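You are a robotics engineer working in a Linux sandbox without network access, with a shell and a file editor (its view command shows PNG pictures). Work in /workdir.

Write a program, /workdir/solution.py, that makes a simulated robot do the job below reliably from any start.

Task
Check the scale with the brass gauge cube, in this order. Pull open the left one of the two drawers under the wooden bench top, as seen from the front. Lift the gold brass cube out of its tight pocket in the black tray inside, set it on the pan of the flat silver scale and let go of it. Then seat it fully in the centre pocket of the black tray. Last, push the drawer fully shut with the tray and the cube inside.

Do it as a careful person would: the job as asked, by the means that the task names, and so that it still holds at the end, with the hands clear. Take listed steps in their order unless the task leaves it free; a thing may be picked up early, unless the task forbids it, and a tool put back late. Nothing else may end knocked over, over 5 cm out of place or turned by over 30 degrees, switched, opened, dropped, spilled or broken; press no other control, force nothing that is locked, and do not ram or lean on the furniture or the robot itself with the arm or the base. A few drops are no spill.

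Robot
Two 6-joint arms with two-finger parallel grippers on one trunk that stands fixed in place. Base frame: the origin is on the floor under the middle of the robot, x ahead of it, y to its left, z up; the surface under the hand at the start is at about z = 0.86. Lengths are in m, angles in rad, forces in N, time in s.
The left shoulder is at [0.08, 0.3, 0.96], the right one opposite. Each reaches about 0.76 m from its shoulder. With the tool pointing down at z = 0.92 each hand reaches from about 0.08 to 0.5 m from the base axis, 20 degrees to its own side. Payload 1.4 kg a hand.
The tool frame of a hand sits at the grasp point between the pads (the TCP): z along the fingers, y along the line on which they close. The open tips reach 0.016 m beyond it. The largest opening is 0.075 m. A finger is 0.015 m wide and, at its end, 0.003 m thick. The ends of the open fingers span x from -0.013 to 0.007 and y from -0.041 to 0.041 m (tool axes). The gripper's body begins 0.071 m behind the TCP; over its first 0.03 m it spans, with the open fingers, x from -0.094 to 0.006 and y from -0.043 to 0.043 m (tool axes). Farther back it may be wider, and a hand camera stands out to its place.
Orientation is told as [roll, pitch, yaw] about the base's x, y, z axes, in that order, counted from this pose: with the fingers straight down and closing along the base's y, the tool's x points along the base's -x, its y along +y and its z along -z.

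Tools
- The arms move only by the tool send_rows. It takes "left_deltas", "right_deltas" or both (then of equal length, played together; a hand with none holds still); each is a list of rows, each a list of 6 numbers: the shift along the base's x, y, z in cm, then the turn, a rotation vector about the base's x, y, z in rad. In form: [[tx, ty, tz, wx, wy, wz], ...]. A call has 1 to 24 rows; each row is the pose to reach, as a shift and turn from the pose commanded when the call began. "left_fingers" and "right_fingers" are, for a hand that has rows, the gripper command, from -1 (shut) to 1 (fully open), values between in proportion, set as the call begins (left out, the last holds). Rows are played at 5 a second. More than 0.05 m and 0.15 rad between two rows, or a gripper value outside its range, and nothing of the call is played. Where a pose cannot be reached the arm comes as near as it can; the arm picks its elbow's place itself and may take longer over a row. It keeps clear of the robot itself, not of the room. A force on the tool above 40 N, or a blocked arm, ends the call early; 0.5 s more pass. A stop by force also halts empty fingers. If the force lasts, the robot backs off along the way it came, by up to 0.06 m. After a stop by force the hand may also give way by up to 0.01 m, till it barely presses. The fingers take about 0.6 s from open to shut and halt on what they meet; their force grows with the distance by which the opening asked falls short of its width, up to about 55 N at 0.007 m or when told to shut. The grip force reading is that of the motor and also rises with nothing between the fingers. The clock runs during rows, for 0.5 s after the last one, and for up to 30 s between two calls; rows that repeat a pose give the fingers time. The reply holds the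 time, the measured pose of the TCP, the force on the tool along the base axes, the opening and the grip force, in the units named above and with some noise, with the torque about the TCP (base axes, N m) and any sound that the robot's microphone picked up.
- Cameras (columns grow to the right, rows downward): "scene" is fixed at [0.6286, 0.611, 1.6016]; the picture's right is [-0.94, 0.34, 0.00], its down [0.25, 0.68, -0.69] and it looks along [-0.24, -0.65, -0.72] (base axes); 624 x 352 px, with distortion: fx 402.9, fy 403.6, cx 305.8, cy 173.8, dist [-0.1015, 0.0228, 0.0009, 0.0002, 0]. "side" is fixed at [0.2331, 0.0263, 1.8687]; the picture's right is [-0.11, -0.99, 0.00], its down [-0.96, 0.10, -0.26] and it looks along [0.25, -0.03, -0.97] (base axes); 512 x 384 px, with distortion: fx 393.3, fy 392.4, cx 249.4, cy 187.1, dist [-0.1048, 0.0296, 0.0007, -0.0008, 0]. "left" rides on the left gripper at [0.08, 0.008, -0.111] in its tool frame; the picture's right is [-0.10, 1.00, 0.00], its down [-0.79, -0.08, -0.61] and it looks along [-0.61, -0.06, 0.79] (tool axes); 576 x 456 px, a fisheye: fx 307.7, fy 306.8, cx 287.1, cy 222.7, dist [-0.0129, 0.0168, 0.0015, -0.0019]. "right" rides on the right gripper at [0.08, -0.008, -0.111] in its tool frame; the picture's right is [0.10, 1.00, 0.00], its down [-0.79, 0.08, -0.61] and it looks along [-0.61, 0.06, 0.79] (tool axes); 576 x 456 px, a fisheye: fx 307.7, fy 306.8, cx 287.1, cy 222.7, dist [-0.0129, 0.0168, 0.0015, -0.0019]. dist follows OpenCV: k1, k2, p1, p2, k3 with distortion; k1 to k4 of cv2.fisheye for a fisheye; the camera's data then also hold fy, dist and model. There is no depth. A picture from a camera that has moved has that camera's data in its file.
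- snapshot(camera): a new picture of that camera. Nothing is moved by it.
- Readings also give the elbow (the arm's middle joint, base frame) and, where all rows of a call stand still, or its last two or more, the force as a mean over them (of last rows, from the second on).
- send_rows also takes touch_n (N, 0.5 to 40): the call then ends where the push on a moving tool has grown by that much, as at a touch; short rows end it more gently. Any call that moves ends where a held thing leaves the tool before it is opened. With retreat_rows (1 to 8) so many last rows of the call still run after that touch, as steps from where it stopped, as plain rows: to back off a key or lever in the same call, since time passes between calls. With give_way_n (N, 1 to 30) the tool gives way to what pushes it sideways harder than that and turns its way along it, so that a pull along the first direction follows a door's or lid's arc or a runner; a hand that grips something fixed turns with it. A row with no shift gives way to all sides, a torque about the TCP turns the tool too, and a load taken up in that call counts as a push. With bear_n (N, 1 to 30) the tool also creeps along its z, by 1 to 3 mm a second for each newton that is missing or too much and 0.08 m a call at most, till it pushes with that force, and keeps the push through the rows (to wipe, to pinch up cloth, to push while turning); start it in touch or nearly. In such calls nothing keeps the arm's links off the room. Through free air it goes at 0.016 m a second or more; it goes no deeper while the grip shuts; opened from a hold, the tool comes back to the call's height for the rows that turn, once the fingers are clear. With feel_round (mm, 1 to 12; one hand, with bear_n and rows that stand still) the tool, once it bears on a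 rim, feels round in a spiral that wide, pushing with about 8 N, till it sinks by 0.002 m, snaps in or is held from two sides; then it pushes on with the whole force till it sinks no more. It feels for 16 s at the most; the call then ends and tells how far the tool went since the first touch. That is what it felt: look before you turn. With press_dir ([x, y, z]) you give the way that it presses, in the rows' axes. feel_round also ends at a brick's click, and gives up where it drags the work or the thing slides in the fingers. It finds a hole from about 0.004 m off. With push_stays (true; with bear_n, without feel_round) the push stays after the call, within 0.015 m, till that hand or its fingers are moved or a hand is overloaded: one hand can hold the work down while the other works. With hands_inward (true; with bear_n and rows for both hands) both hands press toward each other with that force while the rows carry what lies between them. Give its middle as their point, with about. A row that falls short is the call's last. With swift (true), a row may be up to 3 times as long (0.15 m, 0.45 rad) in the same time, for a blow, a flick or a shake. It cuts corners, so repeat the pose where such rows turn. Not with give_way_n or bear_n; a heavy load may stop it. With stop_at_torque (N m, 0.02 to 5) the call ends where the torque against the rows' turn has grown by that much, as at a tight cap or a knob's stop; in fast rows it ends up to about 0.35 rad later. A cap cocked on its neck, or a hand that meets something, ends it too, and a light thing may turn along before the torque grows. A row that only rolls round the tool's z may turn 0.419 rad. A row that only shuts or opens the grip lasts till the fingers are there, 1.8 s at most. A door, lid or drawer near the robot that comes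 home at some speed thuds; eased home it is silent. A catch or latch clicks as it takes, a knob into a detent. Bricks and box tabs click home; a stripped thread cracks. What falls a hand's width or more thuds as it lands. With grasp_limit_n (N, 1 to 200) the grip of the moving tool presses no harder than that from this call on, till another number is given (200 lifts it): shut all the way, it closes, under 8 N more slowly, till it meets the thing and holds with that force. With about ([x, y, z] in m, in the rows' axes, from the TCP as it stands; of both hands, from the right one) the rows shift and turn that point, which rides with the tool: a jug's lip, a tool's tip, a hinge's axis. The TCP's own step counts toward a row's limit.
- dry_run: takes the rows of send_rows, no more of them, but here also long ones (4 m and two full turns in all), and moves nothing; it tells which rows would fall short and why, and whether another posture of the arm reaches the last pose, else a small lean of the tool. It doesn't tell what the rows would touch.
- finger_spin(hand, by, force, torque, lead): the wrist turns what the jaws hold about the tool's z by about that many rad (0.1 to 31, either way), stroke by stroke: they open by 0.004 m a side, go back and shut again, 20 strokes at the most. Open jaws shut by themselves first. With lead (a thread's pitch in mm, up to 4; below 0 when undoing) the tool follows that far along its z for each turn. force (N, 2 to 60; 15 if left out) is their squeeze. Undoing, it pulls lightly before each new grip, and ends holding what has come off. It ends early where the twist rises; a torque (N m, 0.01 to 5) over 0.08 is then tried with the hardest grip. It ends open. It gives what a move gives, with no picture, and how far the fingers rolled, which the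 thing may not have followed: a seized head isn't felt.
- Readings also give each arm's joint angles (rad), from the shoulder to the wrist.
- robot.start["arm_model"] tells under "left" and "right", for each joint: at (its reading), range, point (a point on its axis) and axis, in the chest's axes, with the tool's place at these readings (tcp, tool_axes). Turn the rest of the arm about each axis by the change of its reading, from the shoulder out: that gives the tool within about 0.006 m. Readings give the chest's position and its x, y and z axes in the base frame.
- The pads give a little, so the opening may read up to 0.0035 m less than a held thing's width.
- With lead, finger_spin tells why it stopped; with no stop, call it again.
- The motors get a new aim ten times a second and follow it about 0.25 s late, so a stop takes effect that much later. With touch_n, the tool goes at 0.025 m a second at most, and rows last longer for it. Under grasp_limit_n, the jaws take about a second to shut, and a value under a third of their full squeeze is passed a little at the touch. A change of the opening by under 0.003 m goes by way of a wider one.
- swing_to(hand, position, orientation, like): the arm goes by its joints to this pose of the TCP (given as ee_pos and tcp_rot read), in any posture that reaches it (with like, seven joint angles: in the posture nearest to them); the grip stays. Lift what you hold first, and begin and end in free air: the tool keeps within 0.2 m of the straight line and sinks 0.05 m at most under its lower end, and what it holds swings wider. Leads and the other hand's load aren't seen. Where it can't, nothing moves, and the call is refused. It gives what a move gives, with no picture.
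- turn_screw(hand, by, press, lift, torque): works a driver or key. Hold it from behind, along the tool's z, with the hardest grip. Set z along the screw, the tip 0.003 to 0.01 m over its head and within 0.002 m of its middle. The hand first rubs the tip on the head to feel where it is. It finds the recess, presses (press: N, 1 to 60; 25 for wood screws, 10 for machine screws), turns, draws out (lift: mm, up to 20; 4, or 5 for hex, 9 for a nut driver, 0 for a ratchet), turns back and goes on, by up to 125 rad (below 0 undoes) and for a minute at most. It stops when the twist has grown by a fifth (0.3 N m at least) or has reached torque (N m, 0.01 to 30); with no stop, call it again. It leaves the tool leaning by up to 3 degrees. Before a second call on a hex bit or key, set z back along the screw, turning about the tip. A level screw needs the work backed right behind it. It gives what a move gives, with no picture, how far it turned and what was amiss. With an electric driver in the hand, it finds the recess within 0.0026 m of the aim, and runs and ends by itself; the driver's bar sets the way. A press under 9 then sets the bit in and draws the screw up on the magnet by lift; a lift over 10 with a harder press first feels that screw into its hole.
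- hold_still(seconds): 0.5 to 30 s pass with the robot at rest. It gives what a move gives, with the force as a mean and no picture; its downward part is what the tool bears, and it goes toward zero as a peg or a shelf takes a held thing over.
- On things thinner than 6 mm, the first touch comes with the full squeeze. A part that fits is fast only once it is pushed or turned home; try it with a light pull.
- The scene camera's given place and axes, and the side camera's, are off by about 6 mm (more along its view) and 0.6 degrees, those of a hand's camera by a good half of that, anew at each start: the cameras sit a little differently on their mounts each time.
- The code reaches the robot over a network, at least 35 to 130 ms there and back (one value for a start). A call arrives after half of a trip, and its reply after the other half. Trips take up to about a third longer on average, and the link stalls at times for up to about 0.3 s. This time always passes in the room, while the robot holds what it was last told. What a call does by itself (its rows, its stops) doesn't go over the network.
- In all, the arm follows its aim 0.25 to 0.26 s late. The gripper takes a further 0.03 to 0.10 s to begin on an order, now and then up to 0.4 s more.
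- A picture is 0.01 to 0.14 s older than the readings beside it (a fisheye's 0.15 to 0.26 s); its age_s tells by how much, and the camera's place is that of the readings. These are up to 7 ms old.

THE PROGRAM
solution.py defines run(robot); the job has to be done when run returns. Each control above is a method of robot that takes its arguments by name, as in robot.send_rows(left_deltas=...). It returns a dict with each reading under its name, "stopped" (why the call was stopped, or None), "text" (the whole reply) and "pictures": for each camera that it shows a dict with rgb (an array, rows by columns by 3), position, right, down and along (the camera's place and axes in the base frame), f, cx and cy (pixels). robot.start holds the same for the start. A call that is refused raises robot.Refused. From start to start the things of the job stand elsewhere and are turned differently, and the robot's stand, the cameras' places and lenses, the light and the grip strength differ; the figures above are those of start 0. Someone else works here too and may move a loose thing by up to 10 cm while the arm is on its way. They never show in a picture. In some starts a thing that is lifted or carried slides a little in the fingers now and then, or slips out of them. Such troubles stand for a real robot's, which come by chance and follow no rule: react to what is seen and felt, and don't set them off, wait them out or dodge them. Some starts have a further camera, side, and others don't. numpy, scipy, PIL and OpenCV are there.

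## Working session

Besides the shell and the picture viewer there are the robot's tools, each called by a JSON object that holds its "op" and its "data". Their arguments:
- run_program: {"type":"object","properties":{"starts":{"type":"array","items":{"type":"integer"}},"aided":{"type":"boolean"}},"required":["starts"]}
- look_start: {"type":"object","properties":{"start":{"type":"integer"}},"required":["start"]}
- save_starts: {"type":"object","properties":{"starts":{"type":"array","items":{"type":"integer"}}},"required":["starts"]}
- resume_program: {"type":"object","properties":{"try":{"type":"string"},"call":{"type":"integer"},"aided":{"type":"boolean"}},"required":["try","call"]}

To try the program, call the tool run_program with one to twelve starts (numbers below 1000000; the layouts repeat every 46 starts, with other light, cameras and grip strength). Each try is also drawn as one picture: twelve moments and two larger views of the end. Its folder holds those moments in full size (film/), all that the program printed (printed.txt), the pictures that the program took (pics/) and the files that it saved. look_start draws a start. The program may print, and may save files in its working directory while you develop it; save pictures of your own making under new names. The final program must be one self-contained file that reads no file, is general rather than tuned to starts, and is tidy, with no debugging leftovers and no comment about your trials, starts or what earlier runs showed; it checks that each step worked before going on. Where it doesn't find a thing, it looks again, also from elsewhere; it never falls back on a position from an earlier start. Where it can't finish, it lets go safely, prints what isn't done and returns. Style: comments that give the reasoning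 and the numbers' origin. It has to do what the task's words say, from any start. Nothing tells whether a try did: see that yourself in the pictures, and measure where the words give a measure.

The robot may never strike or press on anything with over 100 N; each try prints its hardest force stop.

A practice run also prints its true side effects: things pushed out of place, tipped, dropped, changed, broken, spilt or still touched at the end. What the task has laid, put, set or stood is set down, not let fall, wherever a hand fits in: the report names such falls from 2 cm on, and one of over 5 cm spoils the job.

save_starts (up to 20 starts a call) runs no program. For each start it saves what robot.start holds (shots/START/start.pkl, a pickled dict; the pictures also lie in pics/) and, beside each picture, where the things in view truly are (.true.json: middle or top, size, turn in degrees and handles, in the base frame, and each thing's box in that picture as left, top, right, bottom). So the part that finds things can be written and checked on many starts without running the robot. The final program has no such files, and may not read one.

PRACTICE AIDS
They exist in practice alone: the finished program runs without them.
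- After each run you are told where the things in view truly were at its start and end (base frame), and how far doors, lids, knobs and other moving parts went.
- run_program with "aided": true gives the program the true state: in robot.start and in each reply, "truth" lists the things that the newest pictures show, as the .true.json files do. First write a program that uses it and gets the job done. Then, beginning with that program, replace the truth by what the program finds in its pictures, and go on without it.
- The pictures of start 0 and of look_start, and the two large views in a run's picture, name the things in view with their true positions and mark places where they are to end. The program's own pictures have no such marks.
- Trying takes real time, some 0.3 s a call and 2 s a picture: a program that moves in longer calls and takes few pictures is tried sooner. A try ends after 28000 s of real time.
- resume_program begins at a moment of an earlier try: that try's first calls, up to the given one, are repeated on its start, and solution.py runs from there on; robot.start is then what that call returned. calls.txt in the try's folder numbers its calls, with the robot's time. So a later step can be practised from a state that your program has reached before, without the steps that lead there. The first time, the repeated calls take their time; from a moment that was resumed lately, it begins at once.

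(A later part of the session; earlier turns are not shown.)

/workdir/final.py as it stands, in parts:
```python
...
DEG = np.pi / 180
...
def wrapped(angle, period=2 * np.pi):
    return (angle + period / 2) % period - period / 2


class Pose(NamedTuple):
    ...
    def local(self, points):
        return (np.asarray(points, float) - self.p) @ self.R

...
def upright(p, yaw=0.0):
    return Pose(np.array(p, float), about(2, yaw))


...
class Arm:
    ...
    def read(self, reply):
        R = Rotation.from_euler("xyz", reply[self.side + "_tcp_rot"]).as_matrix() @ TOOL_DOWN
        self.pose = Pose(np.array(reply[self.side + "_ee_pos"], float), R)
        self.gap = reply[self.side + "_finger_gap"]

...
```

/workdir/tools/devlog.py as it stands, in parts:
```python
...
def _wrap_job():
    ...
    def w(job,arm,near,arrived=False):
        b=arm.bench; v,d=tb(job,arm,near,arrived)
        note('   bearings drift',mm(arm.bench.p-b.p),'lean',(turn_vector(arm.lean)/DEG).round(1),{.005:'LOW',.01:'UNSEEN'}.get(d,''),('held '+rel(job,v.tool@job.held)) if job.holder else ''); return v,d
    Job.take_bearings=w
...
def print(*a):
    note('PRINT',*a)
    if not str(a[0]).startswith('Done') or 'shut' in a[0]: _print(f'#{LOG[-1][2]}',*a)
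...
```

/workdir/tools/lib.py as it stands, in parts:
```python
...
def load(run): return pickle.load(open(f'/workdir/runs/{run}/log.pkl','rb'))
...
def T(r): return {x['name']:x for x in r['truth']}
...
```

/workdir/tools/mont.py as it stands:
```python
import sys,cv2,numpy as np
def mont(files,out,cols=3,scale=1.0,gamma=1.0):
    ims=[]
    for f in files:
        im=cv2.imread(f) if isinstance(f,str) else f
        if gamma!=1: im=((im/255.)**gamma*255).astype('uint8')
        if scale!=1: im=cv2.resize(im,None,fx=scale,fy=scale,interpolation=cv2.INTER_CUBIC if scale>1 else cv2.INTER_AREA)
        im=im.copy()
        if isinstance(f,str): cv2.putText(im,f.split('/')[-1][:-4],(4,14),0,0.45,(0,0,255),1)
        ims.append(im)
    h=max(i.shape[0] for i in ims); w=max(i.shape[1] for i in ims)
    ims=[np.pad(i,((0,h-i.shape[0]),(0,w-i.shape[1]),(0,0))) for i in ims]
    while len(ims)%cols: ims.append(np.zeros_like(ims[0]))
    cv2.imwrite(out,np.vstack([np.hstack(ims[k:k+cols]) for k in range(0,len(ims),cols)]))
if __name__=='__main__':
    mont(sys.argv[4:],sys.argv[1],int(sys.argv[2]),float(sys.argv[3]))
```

```bash
cd /workdir && f() { sed -n "/^#$2 /,/^#$3 /p" runs/$1/log.txt | sed 's/ t=[0-9.]*//; s/<[a-z_<]*//; s/ n=[0-9]*//; s/, / /g; s/  */ /g; s/snap [a-z]* take_bearings//; s/bearings drift//' | cut -c1-170; }; grep "grip cost" runs/039_start37/log.txt | uniq | tail -9 | cut -c1-70;  f 039_start37 164 187; f 039_start37 252 274
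```

```text
   grip cost 6.9 right heading 1 tilt 60 opening 0.377
   grip cost 1.9 right heading -30 tilt 32 opening 0.377
   grip cost 0.2 right heading 91 tilt 20 opening 0.377
   grip cost 0.2 right heading 90 tilt 20 opening 0.377
   grip cost 0.1 right heading 89 tilt 16 opening 0.377
   grip cost 0.3 left heading -90 tilt 8 opening 0.377
   grip cost 0.0 left heading -90 tilt 12 opening 0.377
   grip cost 0.1 left heading -90 tilt 12 opening 0.377
   grip cost 0.1 left heading -91 tilt 16 opening 0.377
#164 r travel d=[-105.2 184.4 40. ] p=[0.4268 -0.0506 0.8534] F=[-1.9 -1.6 -0.8] gap=0.0245/36.2 
#165  TRUE cube rel [-344. 153. -36.] yaw -6.0 tilt 20
  [-10.9 -4.1 10.5] lean [-1.6 4.2 4. ] held [-346.2 156.5 -37.1] yaw -5.5 lean [-8.4 13.8]
#166 r settle d=[-11.7 4.2 -58.4] p=[0.4147 -0.045 0.7982] F=[0.4 0.0 0.5] gap=0.0245/36.5 
#167  TRUE cube rel [-2. -8. 72.] yaw -4.0 tilt 22
  [-0.6 -1.9 0.3] lean [-1.5 4.1 3.9] held [-1.5 -7.3 71.1] yaw -1.5 lean [-9.9 15.2]
#168 r settle d=[ 5.6 4.8 -25. ] p=[0.4173 -0.0415 0.7711] F=[-3.7 -2.7 0.4] gap=0.0245/36.1 
#169 r settle d=[ 3.7 1.3 -0.6] p=[0.4211 -0.0398 0.7697] F=[-4.7 -3.9 -0.1] gap=0.0245/36.1 
#170  TRUE cube rel [ 4. -3. 44.] yaw -4.0 tilt 23
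  [ 0.1 0.5 -0.1] lean [-1.8 3.9 3.8] held [ 5.3 -1.9 42.4] yaw -1.1 lean [-10.4 15.8]
#171 r settle d=[ -2. -0.7 -14.5] p=[0.4228 -0.0383 0.759] F=[0.4 0.5 1.4] gap=0.0245/36.6 
#172 r settle d=[-0.9 -1.5 0.2] p=[0.4196 -0.0424 0.7563] F=[-3.1 -2.4 -1.3] gap=0.0245/36.6 
#173 r settle d=[ 1.5 2.3 -0.3] p=[0.4216 -0.0398 0.7561] F=[-1.4 0.2 -1.0] gap=0.0245/36.2 
#174 r press d=[0. 0. 0.] p=[0.424 -0.0383 0.7439] F=[1.5 0.7 3.2] gap=0.0245/36.3 
#175 r press d=[0. 0. 0.] p=[0.4239 -0.0382 0.7437] F=[-2.2 -1.5 4.9] gap=0.0245/36.2 
#176 r seat d=[-7.8 8.2 0. ] p=[0.4234 -0.0326 0.7438] F=[-1.0 -1.2 4.2] gap=0.0245/36.3 
#177 r seat d=[-7.9 4.2 0. ] p=[0.4219 -0.0304 0.7437] F=[3.8 -0.7 4.3] gap=0.0245/36.2 
#178 r seat d=[-8. 2. 0.] p=[0.4194 -0.027 0.7435] F=[4.4 1.3 3.5] gap=0.0245/36.8 
#179 r seat d=[-8. 0.2 0. ] p=[0.4133 -0.0216 0.7434] F=[3.5 1.1 2.7] gap=0.0245/36.8 
#180 r seat d=[-3.4 0.1 0. ] p=[0.4129 -0.0217 0.7434] F=[6.2 1.9 1.3] gap=0.0245/36.5 
#181 r seat d=[-3. 0.1 0. ] p=[0.4087 -0.0202 0.743] F=[4.8 1.3 1.9] gap=0.0245/37.0 
#182 r grip d=[0. 0. 0.] p=[0.3992 -0.0194 0.7401] F=[1.6 0.5 1.4] gap=0.0457/0.1 
#183 r lift d=[3.5 3.3 9.3] p=[0.3967 -0.0211 0.739] F=[5.2 2.2 -2.4] gap=0.0457/0.2 
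#184 r lift d=[ 3.7 3.5 10.4] p=[0.3949 -0.018 0.7467] F=[2.5 1.8 -2.1] gap=0.0457/0.1 
#185 r lift d=[1.9 1.8 5.7] p=[0.396 -0.0167 0.7534] F=[5.0 3.5 -3.7] gap=0.0457/0.1 
#186 r withdraw d=[ -7.3 -11.8 88.9] p=[0.3869 -0.0293 0.8396] F=[0.0 0.0 -2.5] gap=0.0457/0.1 
#187  TRUE cube rel [-0.1 -1. 14. ] yaw 1.0 tilt 7
#252 r settle d=[ 11.9 -11.7 -53.1] p=[0.3998 -0.0257 0.812] F=[0.2 0.9 0.4] gap=0.0246/34.3 
#253 r settle d=[ 1.6 -3.8 -13.4] p=[0.4004 -0.0305 0.7973] F=[-4.3 -4.6 0.5] gap=0.0246/34.1 
#254  TRUE cube rel [-2.6 -7.8 71. ] yaw -3.0 tilt 22
  [ 0.5 6.9 -4.1] lean [-3.2 3.6 7. ] held [-0.9 -9.5 70.3] yaw -1.0 lean [-9.5 14.9]
#255 r settle d=[ 4.1 7.9 -27.6] p=[0.406 -0.0269 0.7684] F=[-3.7 -4.9 0.9] gap=0.0246/34.6 
#256 r settle d=[0.6 4.1 1.4] p=[0.4075 -0.0205 0.7692] F=[-3.6 -5.2 -0.9] gap=0.0246/34.6 
#257  TRUE cube rel [ 6. -0.4 42. ] yaw -5.0 tilt 25
  [0.2 0.3 1.1] lean [-2.4 5. 7.5] held [ 6.2 0. 41.2] yaw -2.4 lean [-11.7 18. ]
#258 r settle d=[ -2.7 -2.2 -13.3] p=[0.4065 -0.0211 0.7607] F=[-1.3 0.1 1.0] gap=0.0246/34.3 
#259 r settle d=[ 0.4 -1.4 -5. ] p=[0.4052 -0.0216 0.7532] F=[2.5 4.0 -0.6] gap=0.0246/34.2 
#260 r settle d=[ 1.7 -0.9 2.5] p=[0.4066 -0.0231 0.7531] F=[-4.1 -3.3 -1.0] gap=0.0246/34.8 
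#261 r press d=[0. 0. 0.] p=[0.4076 -0.0226 0.7453] F=[-0.7 0.3 2.7] gap=0.0246/34.8 
#262 r press d=[0. 0. 0.] p=[0.4077 -0.0226 0.7451] F=[-1.6 -1.5 5.5] gap=0.0246/34.2 
#263 r seat d=[-7.8 8.2 0. ] p=[0.4056 -0.0199 0.7452] F=[-1.8 -4.0 5.0] gap=0.0246/34.4 
#264 r seat d=[-7.8 8.2 0. ] p=[0.4018 -0.014 0.7454] F=[-1.9 -5.9 1.8] gap=0.0246/34.9 
#265 r seat d=[-6.1 3.3 0. ] p=[0.3988 -0.0111 0.7455] F=[-0.5 -2.8 4.7] gap=0.0246/34.8 
#266 r seat d=[-3.1 0.4 0. ] p=[0.3972 -0.0099 0.7454] F=[3.3 0.5 4.7] gap=0.0246/34.3 
#267 r seat d=[-1.5 0. 0. ] p=[0.3969 -0.0098 0.7453] F=[4.3 1.8 3.7] gap=0.0246/34.0 
#268 r seat d=[-1.2 0. 0. ] p=[0.3967 -0.0099 0.7454] F=[5.4 2.5 3.3] gap=0.0246/34.2 
#269 r grip d=[0. 0. 0.] p=[0.3924 -0.0054 0.7422] F=[1.6 -1.2 3.2] gap=0.0455/0.1 
#270 r lift d=[3.1 3.6 9.4] p=[0.3925 -0.0052 0.7424] F=[1.5 0.6 0.6] gap=0.0456/0.1 
#271 r lift d=[2.9 3.4 9.3] p=[0.3906 -0.0022 0.7445] F=[1.4 0.2 -3.2] gap=0.0456/0.0 
#272 r lift d=[2.2 2.5 7.4] p=[0.3912 0.0018 0.7518] F=[3.2 2.3 -3.7] gap=0.0456/0.1 
#273 r withdraw d=[-6.7 0.5 89.7] p=[0.3841 0.002 0.839] F=[2.4 0.6 -2.4] gap=0.0456/0.1 
#274  TRUE cube rel [ 2. -0.1 14. ] yaw 0.0 tilt 7
```

```bash
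cd /workdir && cat > tools/slide.py <<'E'
import sys
exec(open('/workdir/tools/lib.py').read())
L=load(sys.argv[1]); a,b=int(sys.argv[2]),int(sys.argv[3]); t0=None
for tag,sd,n,kw,r in L:
    if a<=n<=b:
        t=T(r) if 'truth' in r else {}
        c,q=t.get('brass cube'),t.get('black sample tray middle centre pocket')
        if c and q:
            Q=upright(q['top'],(q['yaw']+90)*DEG); t0=t0 or Q
            print(n,tag.split('<')[0],'cube',(Q.local(c['centre'])*1000).round(1),'yaw',round(wrapped(c['yaw']-q['yaw'],90)),'tilt',c.get('tilt'),'tray',(t0.local(Q.p)*1000).round(1),q['yaw'])
        else: print(n,tag.split('<')[0],list(r.get('pictures',{})),len(t))
E
python3 tools/slide.py 039_start37 170 187
```

```text
170 take_bearings cube [ 4. -3. 44.] yaw -4 tilt 23 tray [0. 0. 0.] -90.0
171 settle cube [ 6. -1. 34.] yaw -4 tilt 23 tray [0. 0. 0.] -90.0
172 settle cube [ 2. -5. 30.] yaw -4 tilt 23 tray [0. 0. 0.] -90.0
173 settle cube [ 5. -3. 30.] yaw -4 tilt 23 tray [0. 0. 0.] -90.0
174 press cube [ 7. -1. 18.] yaw -4 tilt 23 tray [0. 0. 0.] -90.0
175 press cube [ 7. -1. 18.] yaw -4 tilt 23 tray [0. 0. 0.] -90.0
176 seat cube [ 8.  4. 18.] yaw -5 tilt 23 tray [0. 0. 0.] -90.0
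177 seat cube [ 7.  5. 18.] yaw -6 tilt 25 tray [0. 1. 0.] -90.0
178 seat cube [ 7.1  4.9 19. ] yaw -7 tilt 25 tray [-2.  4.  0.] -89.0
179 seat cube [ 5.3  4.7 19. ] yaw -9 tilt 25 tray [-7. 10.  0.] -87.0
180 seat cube [ 5.3  4.7 19. ] yaw -10 tilt 25 tray [-7. 10.  0.] -87.0
181 seat cube [ 5.3  4.6 19. ] yaw -10 tilt 25 tray [-11.  12.   0.] -86.0
182 grip cube [ 5.  -0.3 14. ] yaw -1 tilt 9 tray [-11.  12.   0.] -86.0
183 lift cube [ 0.9 -1.1 14. ] yaw 0 tilt 7 tray [-11.  12.   0.] -86.0
184 lift cube [-0.1 -1.  14. ] yaw 1 tilt 7 tray [-11.  12.   0.] -86.0
185 lift cube [-0.1 -1.  14. ] yaw 1 tilt 7 tray [-11.  12.   0.] -86.0
186 withdraw cube [-0.1 -1.  14. ] yaw 1 tilt 7 tray [-11.  12.   0.] -86.0
187 take_bearings cube [-0.1 -1.  14. ] yaw 1 tilt 7 tray [-11.  12.   0.] -86.0
```

```bash
cd /workdir && cat > tools/slides.py <<'E'
import sys
exec(open('/workdir/tools/lib.py').read())
import glob
for run in sys.argv[1:]:
  for path in sorted(glob.glob(f'/workdir/runs/{run}*')):
    L=load(path.split('/')[-1]); seq=[]
    for tag,sd,n,kw,r in L:
        t=T(r) if 'truth' in r else {}
        c,q=t.get('brass cube'),t.get('black sample tray middle centre pocket')
        if not(c and q): continue
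        Q=upright(q['top'],(q['yaw']+90)*DEG); p=(Q.local(c['centre'])*1000).round().astype(int)
        if tag.startswith('press<land<seat'): seq=[(p,c.get('tilt'),Q)]
        elif seq and 'release' not in tag: seq.append((p,c.get('tilt'),Q))
        elif seq and tag.startswith('withdraw<release'):
            s=lambda p:','.join(map(str,p))
            print(path.split('/')[-1].replace('start',''),n,sd[0],'land',s(seq[0][0]),f't{seq[0][1]}','end',s(seq[-1][0]),f't{seq[-1][1]}','drag',s((seq[0][2].local(seq[-1][2].p)[:2]*1000).round().astype(int)),'final',s(p),'OK' if p[2]<13 else 'BAD',len(seq)-1); seq=[]
E
python3 tools/slides.py 038 039
```

```text
038_13 178 r land 2,-2,18 t24 end -2,6,19 t27 drag -5,7 final -1,0,12 OK 5
038_17 195 r land -2,-1,18 t23 end 5,5,19 t26 drag 3,3 final 1,1,12 OK 3
038_22 172 l land 5,-4,18 t21 end -4,6,19 t27 drag -2,3 final -1,2,12 OK 5
038_26 144 r land 7,-3,18 t20 end -2,5,18 t24 drag 0,0 final 2,0,12 OK 6
038_30 181 l land 4,3,18 t22 end -4,-6,19 t27 drag -4,-3 final -1,-1,12 OK 5
038_31 167 r land 6,-5,18 t72 end -2,6,19 t70 drag 0,0 final -2,1,12 OK 5
038_32 133 r land 5,2,18 t110 end 4,5,19 t109 drag -4,4 final -1,1,12 OK 4
038_33 148 r land 6,-3,18 t20 end 0,6,18 t23 drag -1,0 final -1,1,12 OK 6
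039_34 150 r land 2,-2,18 t108 end -4,6,19 t110 drag -3,2 final 1,0,12 OK 6
039_35 152 l land 9,1,16 t166 end -1,3,17 t163 drag -6,8 final -1,0,12 OK 5
039_36 122 r land 8,1,18 t23 end 4,6,19 t26 drag -4,5 final -1,1,12 OK 6
039_37 186 r land 7,-1,18 t23 end 5,5,19 t25 drag -11,12 final 0,-1,14 BAD 6
039_37 229 r land 8,-4,18 t24 end 1,6,19 t27 drag -4,5 final 3,1,14 BAD 4
039_37 273 r land 6,0,18 t24 end 0,7,19 t27 drag -3,4 final 2,0,14 BAD 6
039_37 317 r land 6,-4,18 t25 end 2,7,19 t28 drag -4,5 final 3,-1,14 BAD 6
039_37 403 l land -2,-9,18 t19 end 5,-1,18 t23 drag 1,1 final -1,-4,14 BAD 6
039_37 446 l land -3,-4,17 t17 end 4,-1,18 t21 drag 3,2 final 2,-1,14 BAD 6
039_37 486 l land -1,-4,17 t18 end 5,0,18 t21 drag 3,2 final 2,-1,14 BAD 5
039_37 529 l land -2,-5,17 t17 end 4,-1,18 t20 drag 4,1 final 1,-2,14 BAD 6
039_37 569 l land -6,-4,18 t20 end 3,2,18 t23 drag 1,0 final 0,-2,12 OK 3
039_38 133 r land 7,0,18 t24 end 3,6,19 t27 drag -7,7 final 4,0,14 BAD 5
039_38 177 r land 4,-2,17 t20 end -1,5,18 t23 drag -3,4 final 2,1,12 OK 5
039_39 239 r land 0,-5,18 t101 end 6,1,18 t102 drag 6,5 final 1,-1,14 BAD 3
039_39 284 r land 6,0,18 t109 end 0,5,19 t111 drag -7,7 final 0,1,14 BAD 5
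039_39 330 r land 2,-2,18 t111 end -2,5,19 t112 drag -5,6 final 2,1,12 OK 6
039_40 150 r land 6,-1,18 t100 end -1,5,18 t105 drag -2,2 final -1,1,12 OK 6
039_41 175 r land -5,6,18 t21 end -20,-1,23 t29 drag 0,0 final -22,0,15 BAD 6
039_41 215 r land 1,3,17 t19 end -5,-4,19 t25 drag -2,-1 final -1,-2,12 OK 5
039_42 110 r land 4,-1,18 t23 end -2,5,18 t23 drag -6,7 final 1,-1,12 OK 4
039_43 138 r land 1,-5,18 t24 end -3,6,19 t26 drag 0,0 final 0,0,12 OK 3
039_44 102 r land 3,-1,18 t24 end 2,6,19 t26 drag -8,6 final 1,0,14 BAD 5
039_44 216 r land 3,6,18 t21 end -4,-7,19 t27 drag -1,-3 final -1,-1,12 OK 6
039_45 163 r land 2,-2,17 t19 end -2,5,18 t22 drag -1,1 final -1,1,12 OK 6
```

```bash
cd /workdir && wc -l src/*.py && cat src/80_job.py
```

```text
   92 src/10_geometry.py
   28 src/20_world.py
  276 src/30_vision.py
  118 src/35_finding.py
   96 src/36_bench.py
   82 src/40_arm.py
  137 src/50_room.py
  243 src/60_motion.py
  115 src/70_plan.py
  104 src/72_transfer.py
  483 src/80_job.py
   18 src/90_run.py
 1792 total


# ---------------------------------------------------------------------------
# The job
# ---------------------------------------------------------------------------

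LEAST_HELD_GAP = 0.018   # the pads give 0.0035 m; under this the cube is not between them
LEAST_EYE_HEIGHT = 0.03  # over a surface; from lower down it is seen too flat to measure on


class Job:
    def __init__(self, robot):
        self.robot, self.room = robot, Room()
        self.arms = [Arm(robot, side, self.room) for side in SIGN]
        self.holder = None  # the arm that holds the cube
        self.held = None    # and the cube's pose in that tool's frame
        self.last_site = TRAY_TOP * UP  # where the cube was last seen or handled
        self.random = np.random.default_rng(0)
        self.missed = []    # arm and heading of the grips that have failed in a row

    def persist(self, step, tries):
        """Run a step until it reports success, getting clear after each setback."""
        for _ in range(tries):
            try:
                if step():
                    return
                last = "it was not seen to have worked"
            except Trouble as trouble:
                last = trouble
                print(f"Setback: {trouble}.")
                self.get_clear()
        raise Trouble(last)

    def get_clear(self):
        if self.holder is not None and self.holder.gap < LEAST_HELD_GAP:
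            self.last_site, self.holder = self.holder.tool.p, None
        self.room.cube = None
        for arm in self.arms:
            if not arm.parked and self.room.clearance(arm, arm.joints, arm.gap) < 0.03:
                if arm is not self.holder:
                    arm.grip(WORK_GAP)
                arm.withdraw(0.05)

    def let_go(self):
        """Put down what is held, right where it is, and fold the arms away."""
        arm = self.holder
        if arm is not None:
            arm.press(-UP, 3, 0.3)
            arm.grip(WORK_GAP, 6)
            self.holder = None
            arm.withdraw(0.08)
        for arm in self.arms:
            arm.park()

    # ----- Looking -----

    def look(self, arm):
        view = arm.look()
        if arm is self.holder:
            self.check_hold()
            self.follow_slip(view)
            view.hide((view.tool @ self.held).place(corners([-CUBE / 2] * 3, [CUBE / 2] * 3)), 4)
        # Seen from outside, the drawer's dark panel could pass for the tray's near edge.
        back = PANEL_BACK - self.room.opening + 0.01
        if view.eye[0] < back:
            for y in np.arange(-0.35, 0.35, 0.05):
                view.hide(corners((back - 0.04, y, PANEL_BOTTOM), (back, y + 0.05, PANEL_TOP)))
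        return view

    def follow_slip(self, view):
        """Note where the cube now sits in the fingers.  Between the pads it can only pivot."""
        cube = find_cube(view, view.tool @ self.held, 0.035, (DEG, 5 * DEG, DEG))
        if cube is not None:
            self.note_hold(view.tool, cube)

    def note_hold(self, tool, cube):
        held = tool.inverse() @ cube
        self.held = Pose(held.p, pointing(0, grip_tilt(held)).T)

    def check_hold(self):
        if self.holder.gap < LEAST_HELD_GAP:
            raise Trouble("the cube has slipped out of the fingers")

    def spot_cube(self, view, guess, span, lean, doubt, yaws=(0,)):
        """The pose of the standing cube, if it shows within span of guess.
        doubt is how well the view's height is known."""
        cube = find_cube(view, guess, span, lean, yaws)
        if cube is None:
            return None
        # Its range follows from its size and from the height it stands at: weigh the two.
        sight, error = unit(cube.p - view.eye), 0.02 * np.linalg.norm(cube.p - view.eye)
        above = cube.p[2] - CUBE / 2 - self.room.stand_near(guess.p).footing(cube.p)
        self.last_site = cube.p
        return cube.shifted(-sight * above * sight[2] / (sight[2] ** 2 + (doubt / error) ** 2))

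    def locate(self, arm, view, stand, seen):
        """Note where the tray or the scale was seen, measured from the bench's own edges."""
        from_tool = view.tool.inverse() @ seen
        register_level(view, seen, stand.top)
        register_top(view, 0.9)  # a part of that edge leaves shift and turn confused
        if stand is self.room.tray:
            register_walls(view, self.room.opening)
        stand.put(view.tool @ from_tool)
        arm.adopt(view.tool)
        apart = arm.bench.p - arm.other.bench.p  # up to 0.012 m of it may be that arm's own error
        arm.other.bench = arm.other.bench.shifted(apart - np.clip(apart, -0.012, 0.012))

    def face(self, target, range_, tilt, unlike=None):
        """Bring the better placed hand to a view of target; gives that arm."""
        (_, pose), arm = min(((vantage(arm, target, range_, tilt * DEG, unlike), arm)
                              for arm in ([self.holder] if self.holder else self.arms)),
                             key=lambda offer: offer[0][0] + 0.3 * offer[1].parked)
        arm.other.park()
        arm.travel(arm.reading(pose), None if self.holder else FULL_GAP, self.holder is not None)
        return arm

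    def survey(self, target, range_, tilt):
        """Look at target from some way off, for the tray or the scale and for the cube.
        Gives the view."""
        room, stand = self.room, self.room.stand_near(target)
        arm = self.face(target, range_, tilt)
        view, seen = self.look(arm), None
        if stand.lost:
            seen = stand.find(view, upright([*target[:2], stand.top]), 0.22)
        elif view.covers(stand.pose.place(corners(*stand.boxes[0]))):
            seen = stand.find(view, stand.pose, 0.14)
        if seen is not None:
            self.locate(arm, view, stand, seen)
        if self.holder is None and room.cube is None:
            room.cube = self.spot_cube(view, upright([*target[:2], stand.foot + CUBE / 2]), 0.45,
                                       (DEG, DEG, 15 * DEG), 0.02 if seen is None else 0.002,
                                       (0, 30, 60))
        return view

    def find_missing(self):
        """Look from one place after another until the tray, the scale and the cube are known."""
        room = self.room
        middle = (PANEL_BACK - room.opening) / 2 + 0.02
        lookouts = {  # x and y of the target, range, tilt
            room.tray: [(middle, -0.08, 0.38, 10), (middle, 0.15, 0.38, 25), (middle, -0.2, 0.3, 0),
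                        (0.02, -0.1, 0.35, 45), (0.02, 0.15, 0.35, 45)],
            room.scale: [(0.13, -0.1, 0.33, 35), (0.13, 0.2, 0.42, 40), (0.13, -0.4, 0.42, 40)]}
        for stand, places in lookouts.items():
            for x, y, range_, tilt in places:
                if stand.lost:
                    self.survey(np.array([x, y, stand.top]), range_, tilt)
            if stand.lost:
                raise Trouble(f"the {stand.name} does not show")
        # A lost cube is looked for ever further from where it was last, at spots not yet seen.
        spots = room.open_spots()
        for _ in range(10):
            if room.cube or self.holder or not len(spots):
                break
            target = spots[np.argmin(np.linalg.norm((spots - self.last_site) * [1, 1, 0.2], axis=1))]
            view = self.survey(target, 0.33, 15 if target[2] < SLAB_BOTTOM else 35)
            seen = (room.in_sight(view.eye, spots) & (sample(view.free, view.project(spots)) > 0)
                    & (np.linalg.norm(spots - view.eye, axis=1) < 0.5) & (spots[:, 2] == target[2]))
            spots = spots[~seen & (np.linalg.norm(spots - target, axis=1) > 0.06)]
        if not (room.cube or self.holder):
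            raise Trouble("the cube does not show")

    def take_bearings(self, arm, near, arrived=False):
        """Look, at work near this place, and set the arm's reckoning right by the tray or the
        scale.  Gives the view, and how well its height is known."""
        view, stand = self.look(arm), self.room.stand_near(near)
        away = np.linalg.norm(near - stand.pose.p)
        # Once the hand is low beside it, the tray is seen too flat and small to improve on that.
        if (view.eye[2] - stand.top < LEAST_EYE_HEIGHT or (away > 0.1 and not arrived)
                or not (view.covers(stand.pose.p) and self.room.in_sight(view.eye, stand.pose.p))):
            return view, 0.005
        seen = stand.find(view, stand.pose, 0.14 if arrived else 0)
        if seen is None:
            if arrived and away < 0.1:
                stand.lost = True
                raise Trouble(f"the {stand.name} is not where it was")
            return view, 0.01
        bench = squared(seen, stand.pose) @ stand.pose.inverse()
        drift = bench.local(view.tool.p) - view.tool.p
        if np.linalg.norm(drift[:2]) > 0.025 or abs(bench.yaw) > 8 * DEG:  # too much for the readings
            self.locate(arm, view, stand, seen)
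            raise Trouble(f"the {stand.name} has been moved")
        view.refer_to(bench)
        arm.adopt(view.tool)
        return view, 0.001 + 0.03 * away  # 2 degrees of lean

    # ----- The drawer -----

    def survey_bench(self):
        """Find the bench's front and, along it, the drawer next to its left end."""
        left = self.arms[0]
        bench = register_roughly(View(self.robot.snapshot(camera="scene")["pictures"]["scene"]))
        for arm in self.arms:
            if arm.pose.p[2] < 1:
                arm.line(arm.aim.shifted(0.12 * UP), step=0.04)
        for swivel in np.array([0, 25, -25, -50]) * DEG:
            heading = swivel + (bench.yaw if bench else 0)
            left.travel(left.within_reach(Pose(np.array([0.3, 0.3, 1.08]), pointing(heading, 45 * DEG))))
            view = left.look()
            view.refer_to(view.tool @ left.pose.inverse() @ (bench or ORIGIN))
            # The fixed camera knows the front's line better than a hand's does.
            front = bench or register_roughly(view)
            if front and register_left_end(view) and register_handle(view, 0.12):
                # The handle lies where the line of sight to it meets the front.
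                reckoned = front.inverse() @ left.pose @ view.tool.inverse()
                eye, handle = reckoned.place([view.eye, HANDLE_HEIGHT * UP])
                along = eye[1] + (handle[1] - eye[1]) * eye[0] / (eye[0] - handle[0])
                for arm in self.arms:
                    arm.bench = front @ upright(along * LEFTWARD)
                return
        raise Trouble("the bench's left drawer does not show")

    def sight_handle(self, arm, span):
        """Set the arm's reckoning right by the drawer's front; gives the shift along that."""
        view, was = arm.look(), arm.tool
        if not (register_front(view) and register_handle(view, span)):
            raise Trouble("the handle does not show")
        arm.adopt(view.tool)
        return was.p[1] - view.tool.p[1]

    def face_handle(self):
        """Bring the better placed hand in front of the handle; gives it and its way out."""
        for _ in range(4):
            (_, way), arm = max(((plan_pull(arm), arm) for arm in self.arms), key=lambda x: x[0][0])
            if not way:
                break
            arm.other.park()
            arm.travel(arm.reading(way[0].shifted(-0.1 * way[0].R[:, 2])), HANDLE_GAP)
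            aside = self.sight_handle(arm, 0.15)
            other = arm.other.bench  # that arm has errors of its own, but needs the handle's place
            arm.other.bench = other @ upright(other.local(arm.bench.p) * LEFTWARD)
            if abs(aside) < 0.03:
                return arm, way
        raise Trouble("the handle is out of reach")

    def open_drawer(self):
        room = self.room
        if room.opening > 0.02:  # left ajar by an earlier pull; the handle is found with it shut
            self.shut_drawer()
        self.survey_bench()
        arm, way = self.face_handle()
        inward, outward = way[0].R[:, 2], -arm.bench.R[:, 0]
        try:
            arm.settle(arm.reading(way[0].shifted(-0.05 * inward)), 0.004)
            self.sight_handle(arm, 0.012)
            arm.settle(arm.reading(way[0].shifted(-0.03 * inward)), 0.004)
            arm.settle(arm.reading(way[0]), 0.004, step=0.005)
            arm.grip(0, 8, grasp_limit_n=20)
            if not 0.007 < arm.gap < 0.02:  # the bar is 0.012 m thick
                raise Trouble("the fingers missed the handle")
            start = arm.pose.p
            arm.adopt(Pose(way[0].p, arm.tool.R))
            if arm.follow([arm.reading(pose) for pose in way[:2] + way[2:-2:2] + way[-2:]]):
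                arm.haul(arm.pose.p + outward * (arm.tool.p[0] - way[-1].p[0]))
            # The soft wrist stretches, so the drawer trails the reading by about a centimetre.
            room.slide_to(max((arm.pose.p - start) @ outward - 0.01, 0))
            if arm.gap < 0.007 or room.opening < 0.2:
                raise Trouble("the drawer did not come out with the hand")
        finally:
            arm.grip(0.035)
            arm.line(arm.aim.shifted(-0.05 * arm.aim.R[:, 2]))
        return True

    def slide_drawer(self, to):
        """Move the open drawer by its rim."""
        room = self.room
        (cost, way), arm = min(((plan_slide(arm, to), arm) for arm in self.arms),
                               key=lambda x: x[0][0])
        if cost > OUT_OF_THE_QUESTION:
            raise Trouble("the drawer's rim is out of reach")
        arm.other.park()
        arm.travel(arm.reading(way[0]), FULL_GAP)
        try:
            arm.settle(arm.reading(way[1].shifted(-0.008 * UP)), 0.004)
            arm.grip(0, 8, grasp_limit_n=30)
            if not 0.002 < arm.gap < 0.025:  # the walls are 0.004 m thick, the panel 0.02 m
                raise Trouble("the fingers missed the drawer's rim")
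            start, inward = arm.pose.p, arm.bench.R[:, 0]
            arm.haul(start + (room.opening - to) * inward)
            room.slide_to(room.opening + (start - arm.pose.p) @ inward)
        finally:
            arm.grip(FULL_GAP)
            arm.line(arm.aim.shifted(0.06 * UP))

    def shut_drawer(self):
        room = self.room
        for opening in room.opening * np.linspace(1, 0.5, 6):
            # Reckon with the drawer standing 0.015 m further out than is thought.
            (cost, way), arm = min(((plan_push(arm, opening + 0.015), arm) for arm in self.arms),
                                   key=lambda x: x[0][0] + 0.3 * x[1].parked)
            if cost < 12:
                break
        else:
            raise Trouble("the drawer's front is out of reach")
        if opening < room.opening:
            self.slide_drawer(opening - 0.02)
        arm.other.park()
        inward = arm.bench.R[:, 0]
        arm.travel(arm.reading(way[0]), 0.0)
        if not arm.line(arm.reading(way[1]), step=0.01):
            room.slide_to(min(room.opening + 0.03, DRAWER_TRAVEL))
            raise Trouble("the hand was stopped as it came down in front of the drawer")
        arm.clicks = 0
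        try:
            # The last 0.03 m go by force, so that the drawer comes home without being rammed.
            if arm.line(*map(arm.reading, way[2:-1] + [way[-1].shifted(-0.03 * FORWARD)]), step=0.008):
                for _ in range(3):
                    if not arm.clicks:
                        arm.press(inward, 8)
            if not arm.clicks:
                raise Trouble("the drawer's catch was not heard to take")
            arm.press(inward, 3)  # the catch takes a few millimetres before the end
        finally:
            room.slide_to(0.0 if arm.clicks else max(PANEL_FRONT - arm.tool.place(TIP)[0], 0))
            arm.line(arm.pose.shifted(-(0.1 if arm.clicks else 0.02) * inward))
        return True

    # ----- The cube -----

    def best_grip(self, weighed):
        """(cost, arm, heading, tilt) of the grip that suits what is to follow."""
        room, cube = self.room, self.room.cube
        # Outside the tray the jaws may close somewhat askew: they square the cube up.
        in_tray = distance(room.tray.pose.local(cube.p), TRAY) < 0
        skews = np.zeros(1) if in_tray else np.arange(-24, 25, 8) * DEG
        here = Sites(room, [cube @ upright((0, 0, 0), skew) for skew in skews])
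        costs = here.taking(destinations(room, weighed)) + (skews[:, None, None] / (5 * DEG)) ** 2
        costs += np.reshape([0.3 * arm.parked for arm in self.arms], (2, 1, 1, 1))
        for arm, heading in self.missed:
            costs[self.arms.index(arm), abs(wrapped(here.headings - heading)) < 30 * DEG] += 8
        index, skew, face, tilt = cheapest(costs)
        return costs.min(), self.arms[index], here.headings[skew, face], TILTS[tilt]

    def make_room(self, weighed):
        """Move the drawer if the work is much easier at another opening."""
        room = self.room
        now, costs = room.opening, {}
        # The arms disagree by a centimetre; the hopeful one at worst ends with a light touch.
        widest = max(widest_opening(arm.bench) for arm in self.arms) + 0.008
        for opening in (now, widest, now - 0.05, now - 0.1):
            room.slide_to(opening)
            costs[opening] = self.best_grip(weighed)[0] + 5 * (opening != now)
        room.slide_to(now)
        best = min(costs, key=costs.get)
        if abs(best - now) > 0.012:
            self.slide_drawer(best)
            room.cube, room.tray.lost = None, True
            self.find_missing()

    def pick(self, weighed):
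        room = self.room
        cost, arm, heading, tilt = self.best_grip(weighed)
        if cost > 12:
            self.make_room(weighed)
            cost, arm, heading, tilt = self.best_grip(weighed)
        if cost > OUT_OF_THE_QUESTION:
            raise Trouble("no grip on the cube is within reach")
        self.missed.append((arm, heading))
        cube, room.cube = squared(room.cube, upright((0, 0, 0), heading)), None
        goal = Pose(*gripping(cube.p, heading, tilt))
        skew, planned = wrapped(heading - cube.yaw), cube.yaw
        arm.other.park()
        arm.travel(arm.reading(goal.shifted(STAND_OFF * backing(goal.R))), WORK_GAP)
        for count, back in enumerate((0.06, 0.025, 0, 0, 0)):
            view, doubt = self.take_bearings(arm, cube.p, count == 0)
            # Where part of the cube may be hidden, the bearings alone lead to it.
            foot = cube.p + corners((-0.02, -0.02, -CUBE / 2), (0.02, 0.02, -CUBE / 2))
            if view.eye[2] > foot[0, 2] + LEAST_EYE_HEIGHT and room.in_sight(view.eye, foot).all():
                # Flat views tell the cube's turn badly; only steeper ones may change the heading.
                steep = tilt < 38 * DEG
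                seen = self.spot_cube(view, cube, 0.05, (DEG, DEG, (12 if steep else 4) * DEG), doubt)
                if seen is None:
                    raise Trouble("the cube is not where it was")
                cube = upright(seen.p, seen.yaw if steep else planned)
                if abs(wrapped(cube.yaw - planned)) > 20 * DEG:
                    raise Trouble("the cube has been turned")
            goal = Pose(*gripping(cube.p, cube.yaw + skew, tilt))
            goal = arm.reading(goal.shifted(back * backing(goal.R)))
            if not back and np.linalg.norm(goal.p - arm.pose.p) < 0.004:
                break
            if (not arm.settle(goal, 0.003 + back / 10)
                    or (not back and arm.pose.p[2] - goal.p[2] > CUBE / 2)):
                raise Trouble("the hand was stopped on its way to the cube")
        arm.grip(0, 8, grasp_limit_n=40)
        if not LEAST_HELD_GAP < arm.gap < CUBE + 0.003:
            raise Trouble("the fingers did not close squarely on the cube")
        self.holder, self.missed = arm, []
        self.note_hold(arm.tool, upright(cube.p, cube.yaw + skew))
        arm.lift(0.008)  # out of its pocket, if it is in one
        arm.nudge(arm.pose.shifted(0.02 * UP))
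        self.check_hold()
        arm.withdraw(0.045)
        self.look(arm)

    def carrying(self, cube):
        """The holder's reading at which the held cube has this pose."""
        return self.holder.reading(cube @ self.held.inverse())

    def land(self, cube):
        """Bring the held cube to this pose by eye, looking from ever nearer, until it bears."""
        arm, back = self.holder, backing((cube @ self.held.inverse()).R)
        arm.travel(self.carrying(cube.shifted(STAND_OFF * back)), loaded=True)
        for count, offset in enumerate((0.05 * back, 0.025 * UP, 0.01 * UP)):
            self.take_bearings(arm, cube.p, count == 0)
            if not arm.settle(self.carrying(cube.shifted(offset)), 0.003 if count else 0.006):
                self.check_hold()
                raise Trouble("the hand was stopped on its way with the cube")
        arm.press(-UP, 4)

    def release(self, place):
        """Let go of the cube at this place, back off, and see how it stands."""
        self.check_hold()
        arm, self.holder = self.holder, None
        self.last_site = place.p
        arm.grip(WORK_GAP, 6)
        arm.lift(0.01)  # the fingertips may have sunk onto the surface, and must not drag it
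        arm.withdraw(0.09)
        view, doubt = self.take_bearings(arm, place.p)
        self.room.cube = self.spot_cube(view, place, 0.04, (DEG, DEG, 4 * DEG), doubt)

    def seat(self, place, slant):
        """Bring the held cube into the pocket.  Its play, 0.0015 m, is less than the arm can
        be steered to.  So one corner of the cube goes in first, and slides into a corner of
        the pocket; let go there, it rocks flat."""
        arm = self.holder
        side = min((1, -1), key=lambda side: strain(
            arm, *(part[None] for part in tipped(place, slant, side) @ self.held.inverse()), WORK_GAP))
        home, signs = tipped(place, slant, side), np.array([-np.sign(slant), side, 0])
        self.land(home.shifted(-0.0065 * place.R @ signs))  # 0.008 m from either wall
        # The slide aims 0.005 m too far, for the errors of sight; the loose tray gives way.
        goal = self.carrying(home.shifted(0.005 * place.R @ signs)).p
        ways = arm.bench.R @ place.R * signs
        for _ in range(6):
            missing = np.clip((goal - arm.pose.p) @ ways, 0, 0.008)
            if missing.max() < 0.001 or not arm.line(arm.aim.shifted(ways @ missing), step=0.003):
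                break

    def on_pan(self):
        cube = self.room.scale.pose.local(self.room.cube.p)
        return np.all(abs(cube - PAN_MIDDLE)[:2] < PAN_SIZE / 2 - CUBE / 2) and cube[2] > 0

    def in_pocket(self):
        """Whether the cube is seen, from two sides, to sit flat in the centre pocket."""
        place = pocket(self.room.tray.pose)
        if np.linalg.norm(self.room.cube.p - place.p) > POCKET_PITCH / 2:
            return False
        # Glints may mislead from some sides, so no two inspections use the same ones.
        views, heading = [], self.random.uniform(0, np.pi)
        for _ in range(2):
            view, doubt = self.take_bearings(self.face(place.p, 0.2, 30, heading), place.p, True)
            if doubt >= 0.005:
                raise Trouble("the centre pocket does not show")
            views.append(view)
            heading = np.arctan2(*(place.p - view.eye)[1::-1])
        return is_seated(views, place)

    def set_down(self, weighed):
        """Set the held cube down at the best next site."""
        room, arm = self.room, self.holder
        onward = destinations(room, weighed)
        costs = [sites.setting(self.arms.index(arm), grip_tilt(self.held)) for sites in onward]
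        choice = np.argmin([cost.min() for cost in costs])
        sites, (site, face, tilt) = onward[choice], cheapest(costs[choice])
        if costs[choice].min() > OUT_OF_THE_QUESTION:
            raise Trouble("no place to set the cube down is within reach")
        place = upright(sites.cubes[site].p, sites.headings[site, face])
        slant = TILTS[tilt] - grip_tilt(self.held)
        if sites.exact:
            self.seat(place, slant)
        else:
            self.land(tipped(place, slant))
        self.release(place)

    def move_cube(self, weighed):
        """Take the cube one leg on, to the pan or, once it is weighed, to the centre pocket.
        Tells whether it is seen to stand there, with the hand clear."""
        self.find_missing()
        if self.holder is None:
            if weighed and self.in_pocket():
                return True
            self.pick(weighed)
        self.set_down(weighed)
        self.find_missing()
        return not weighed and self.on_pan()
```

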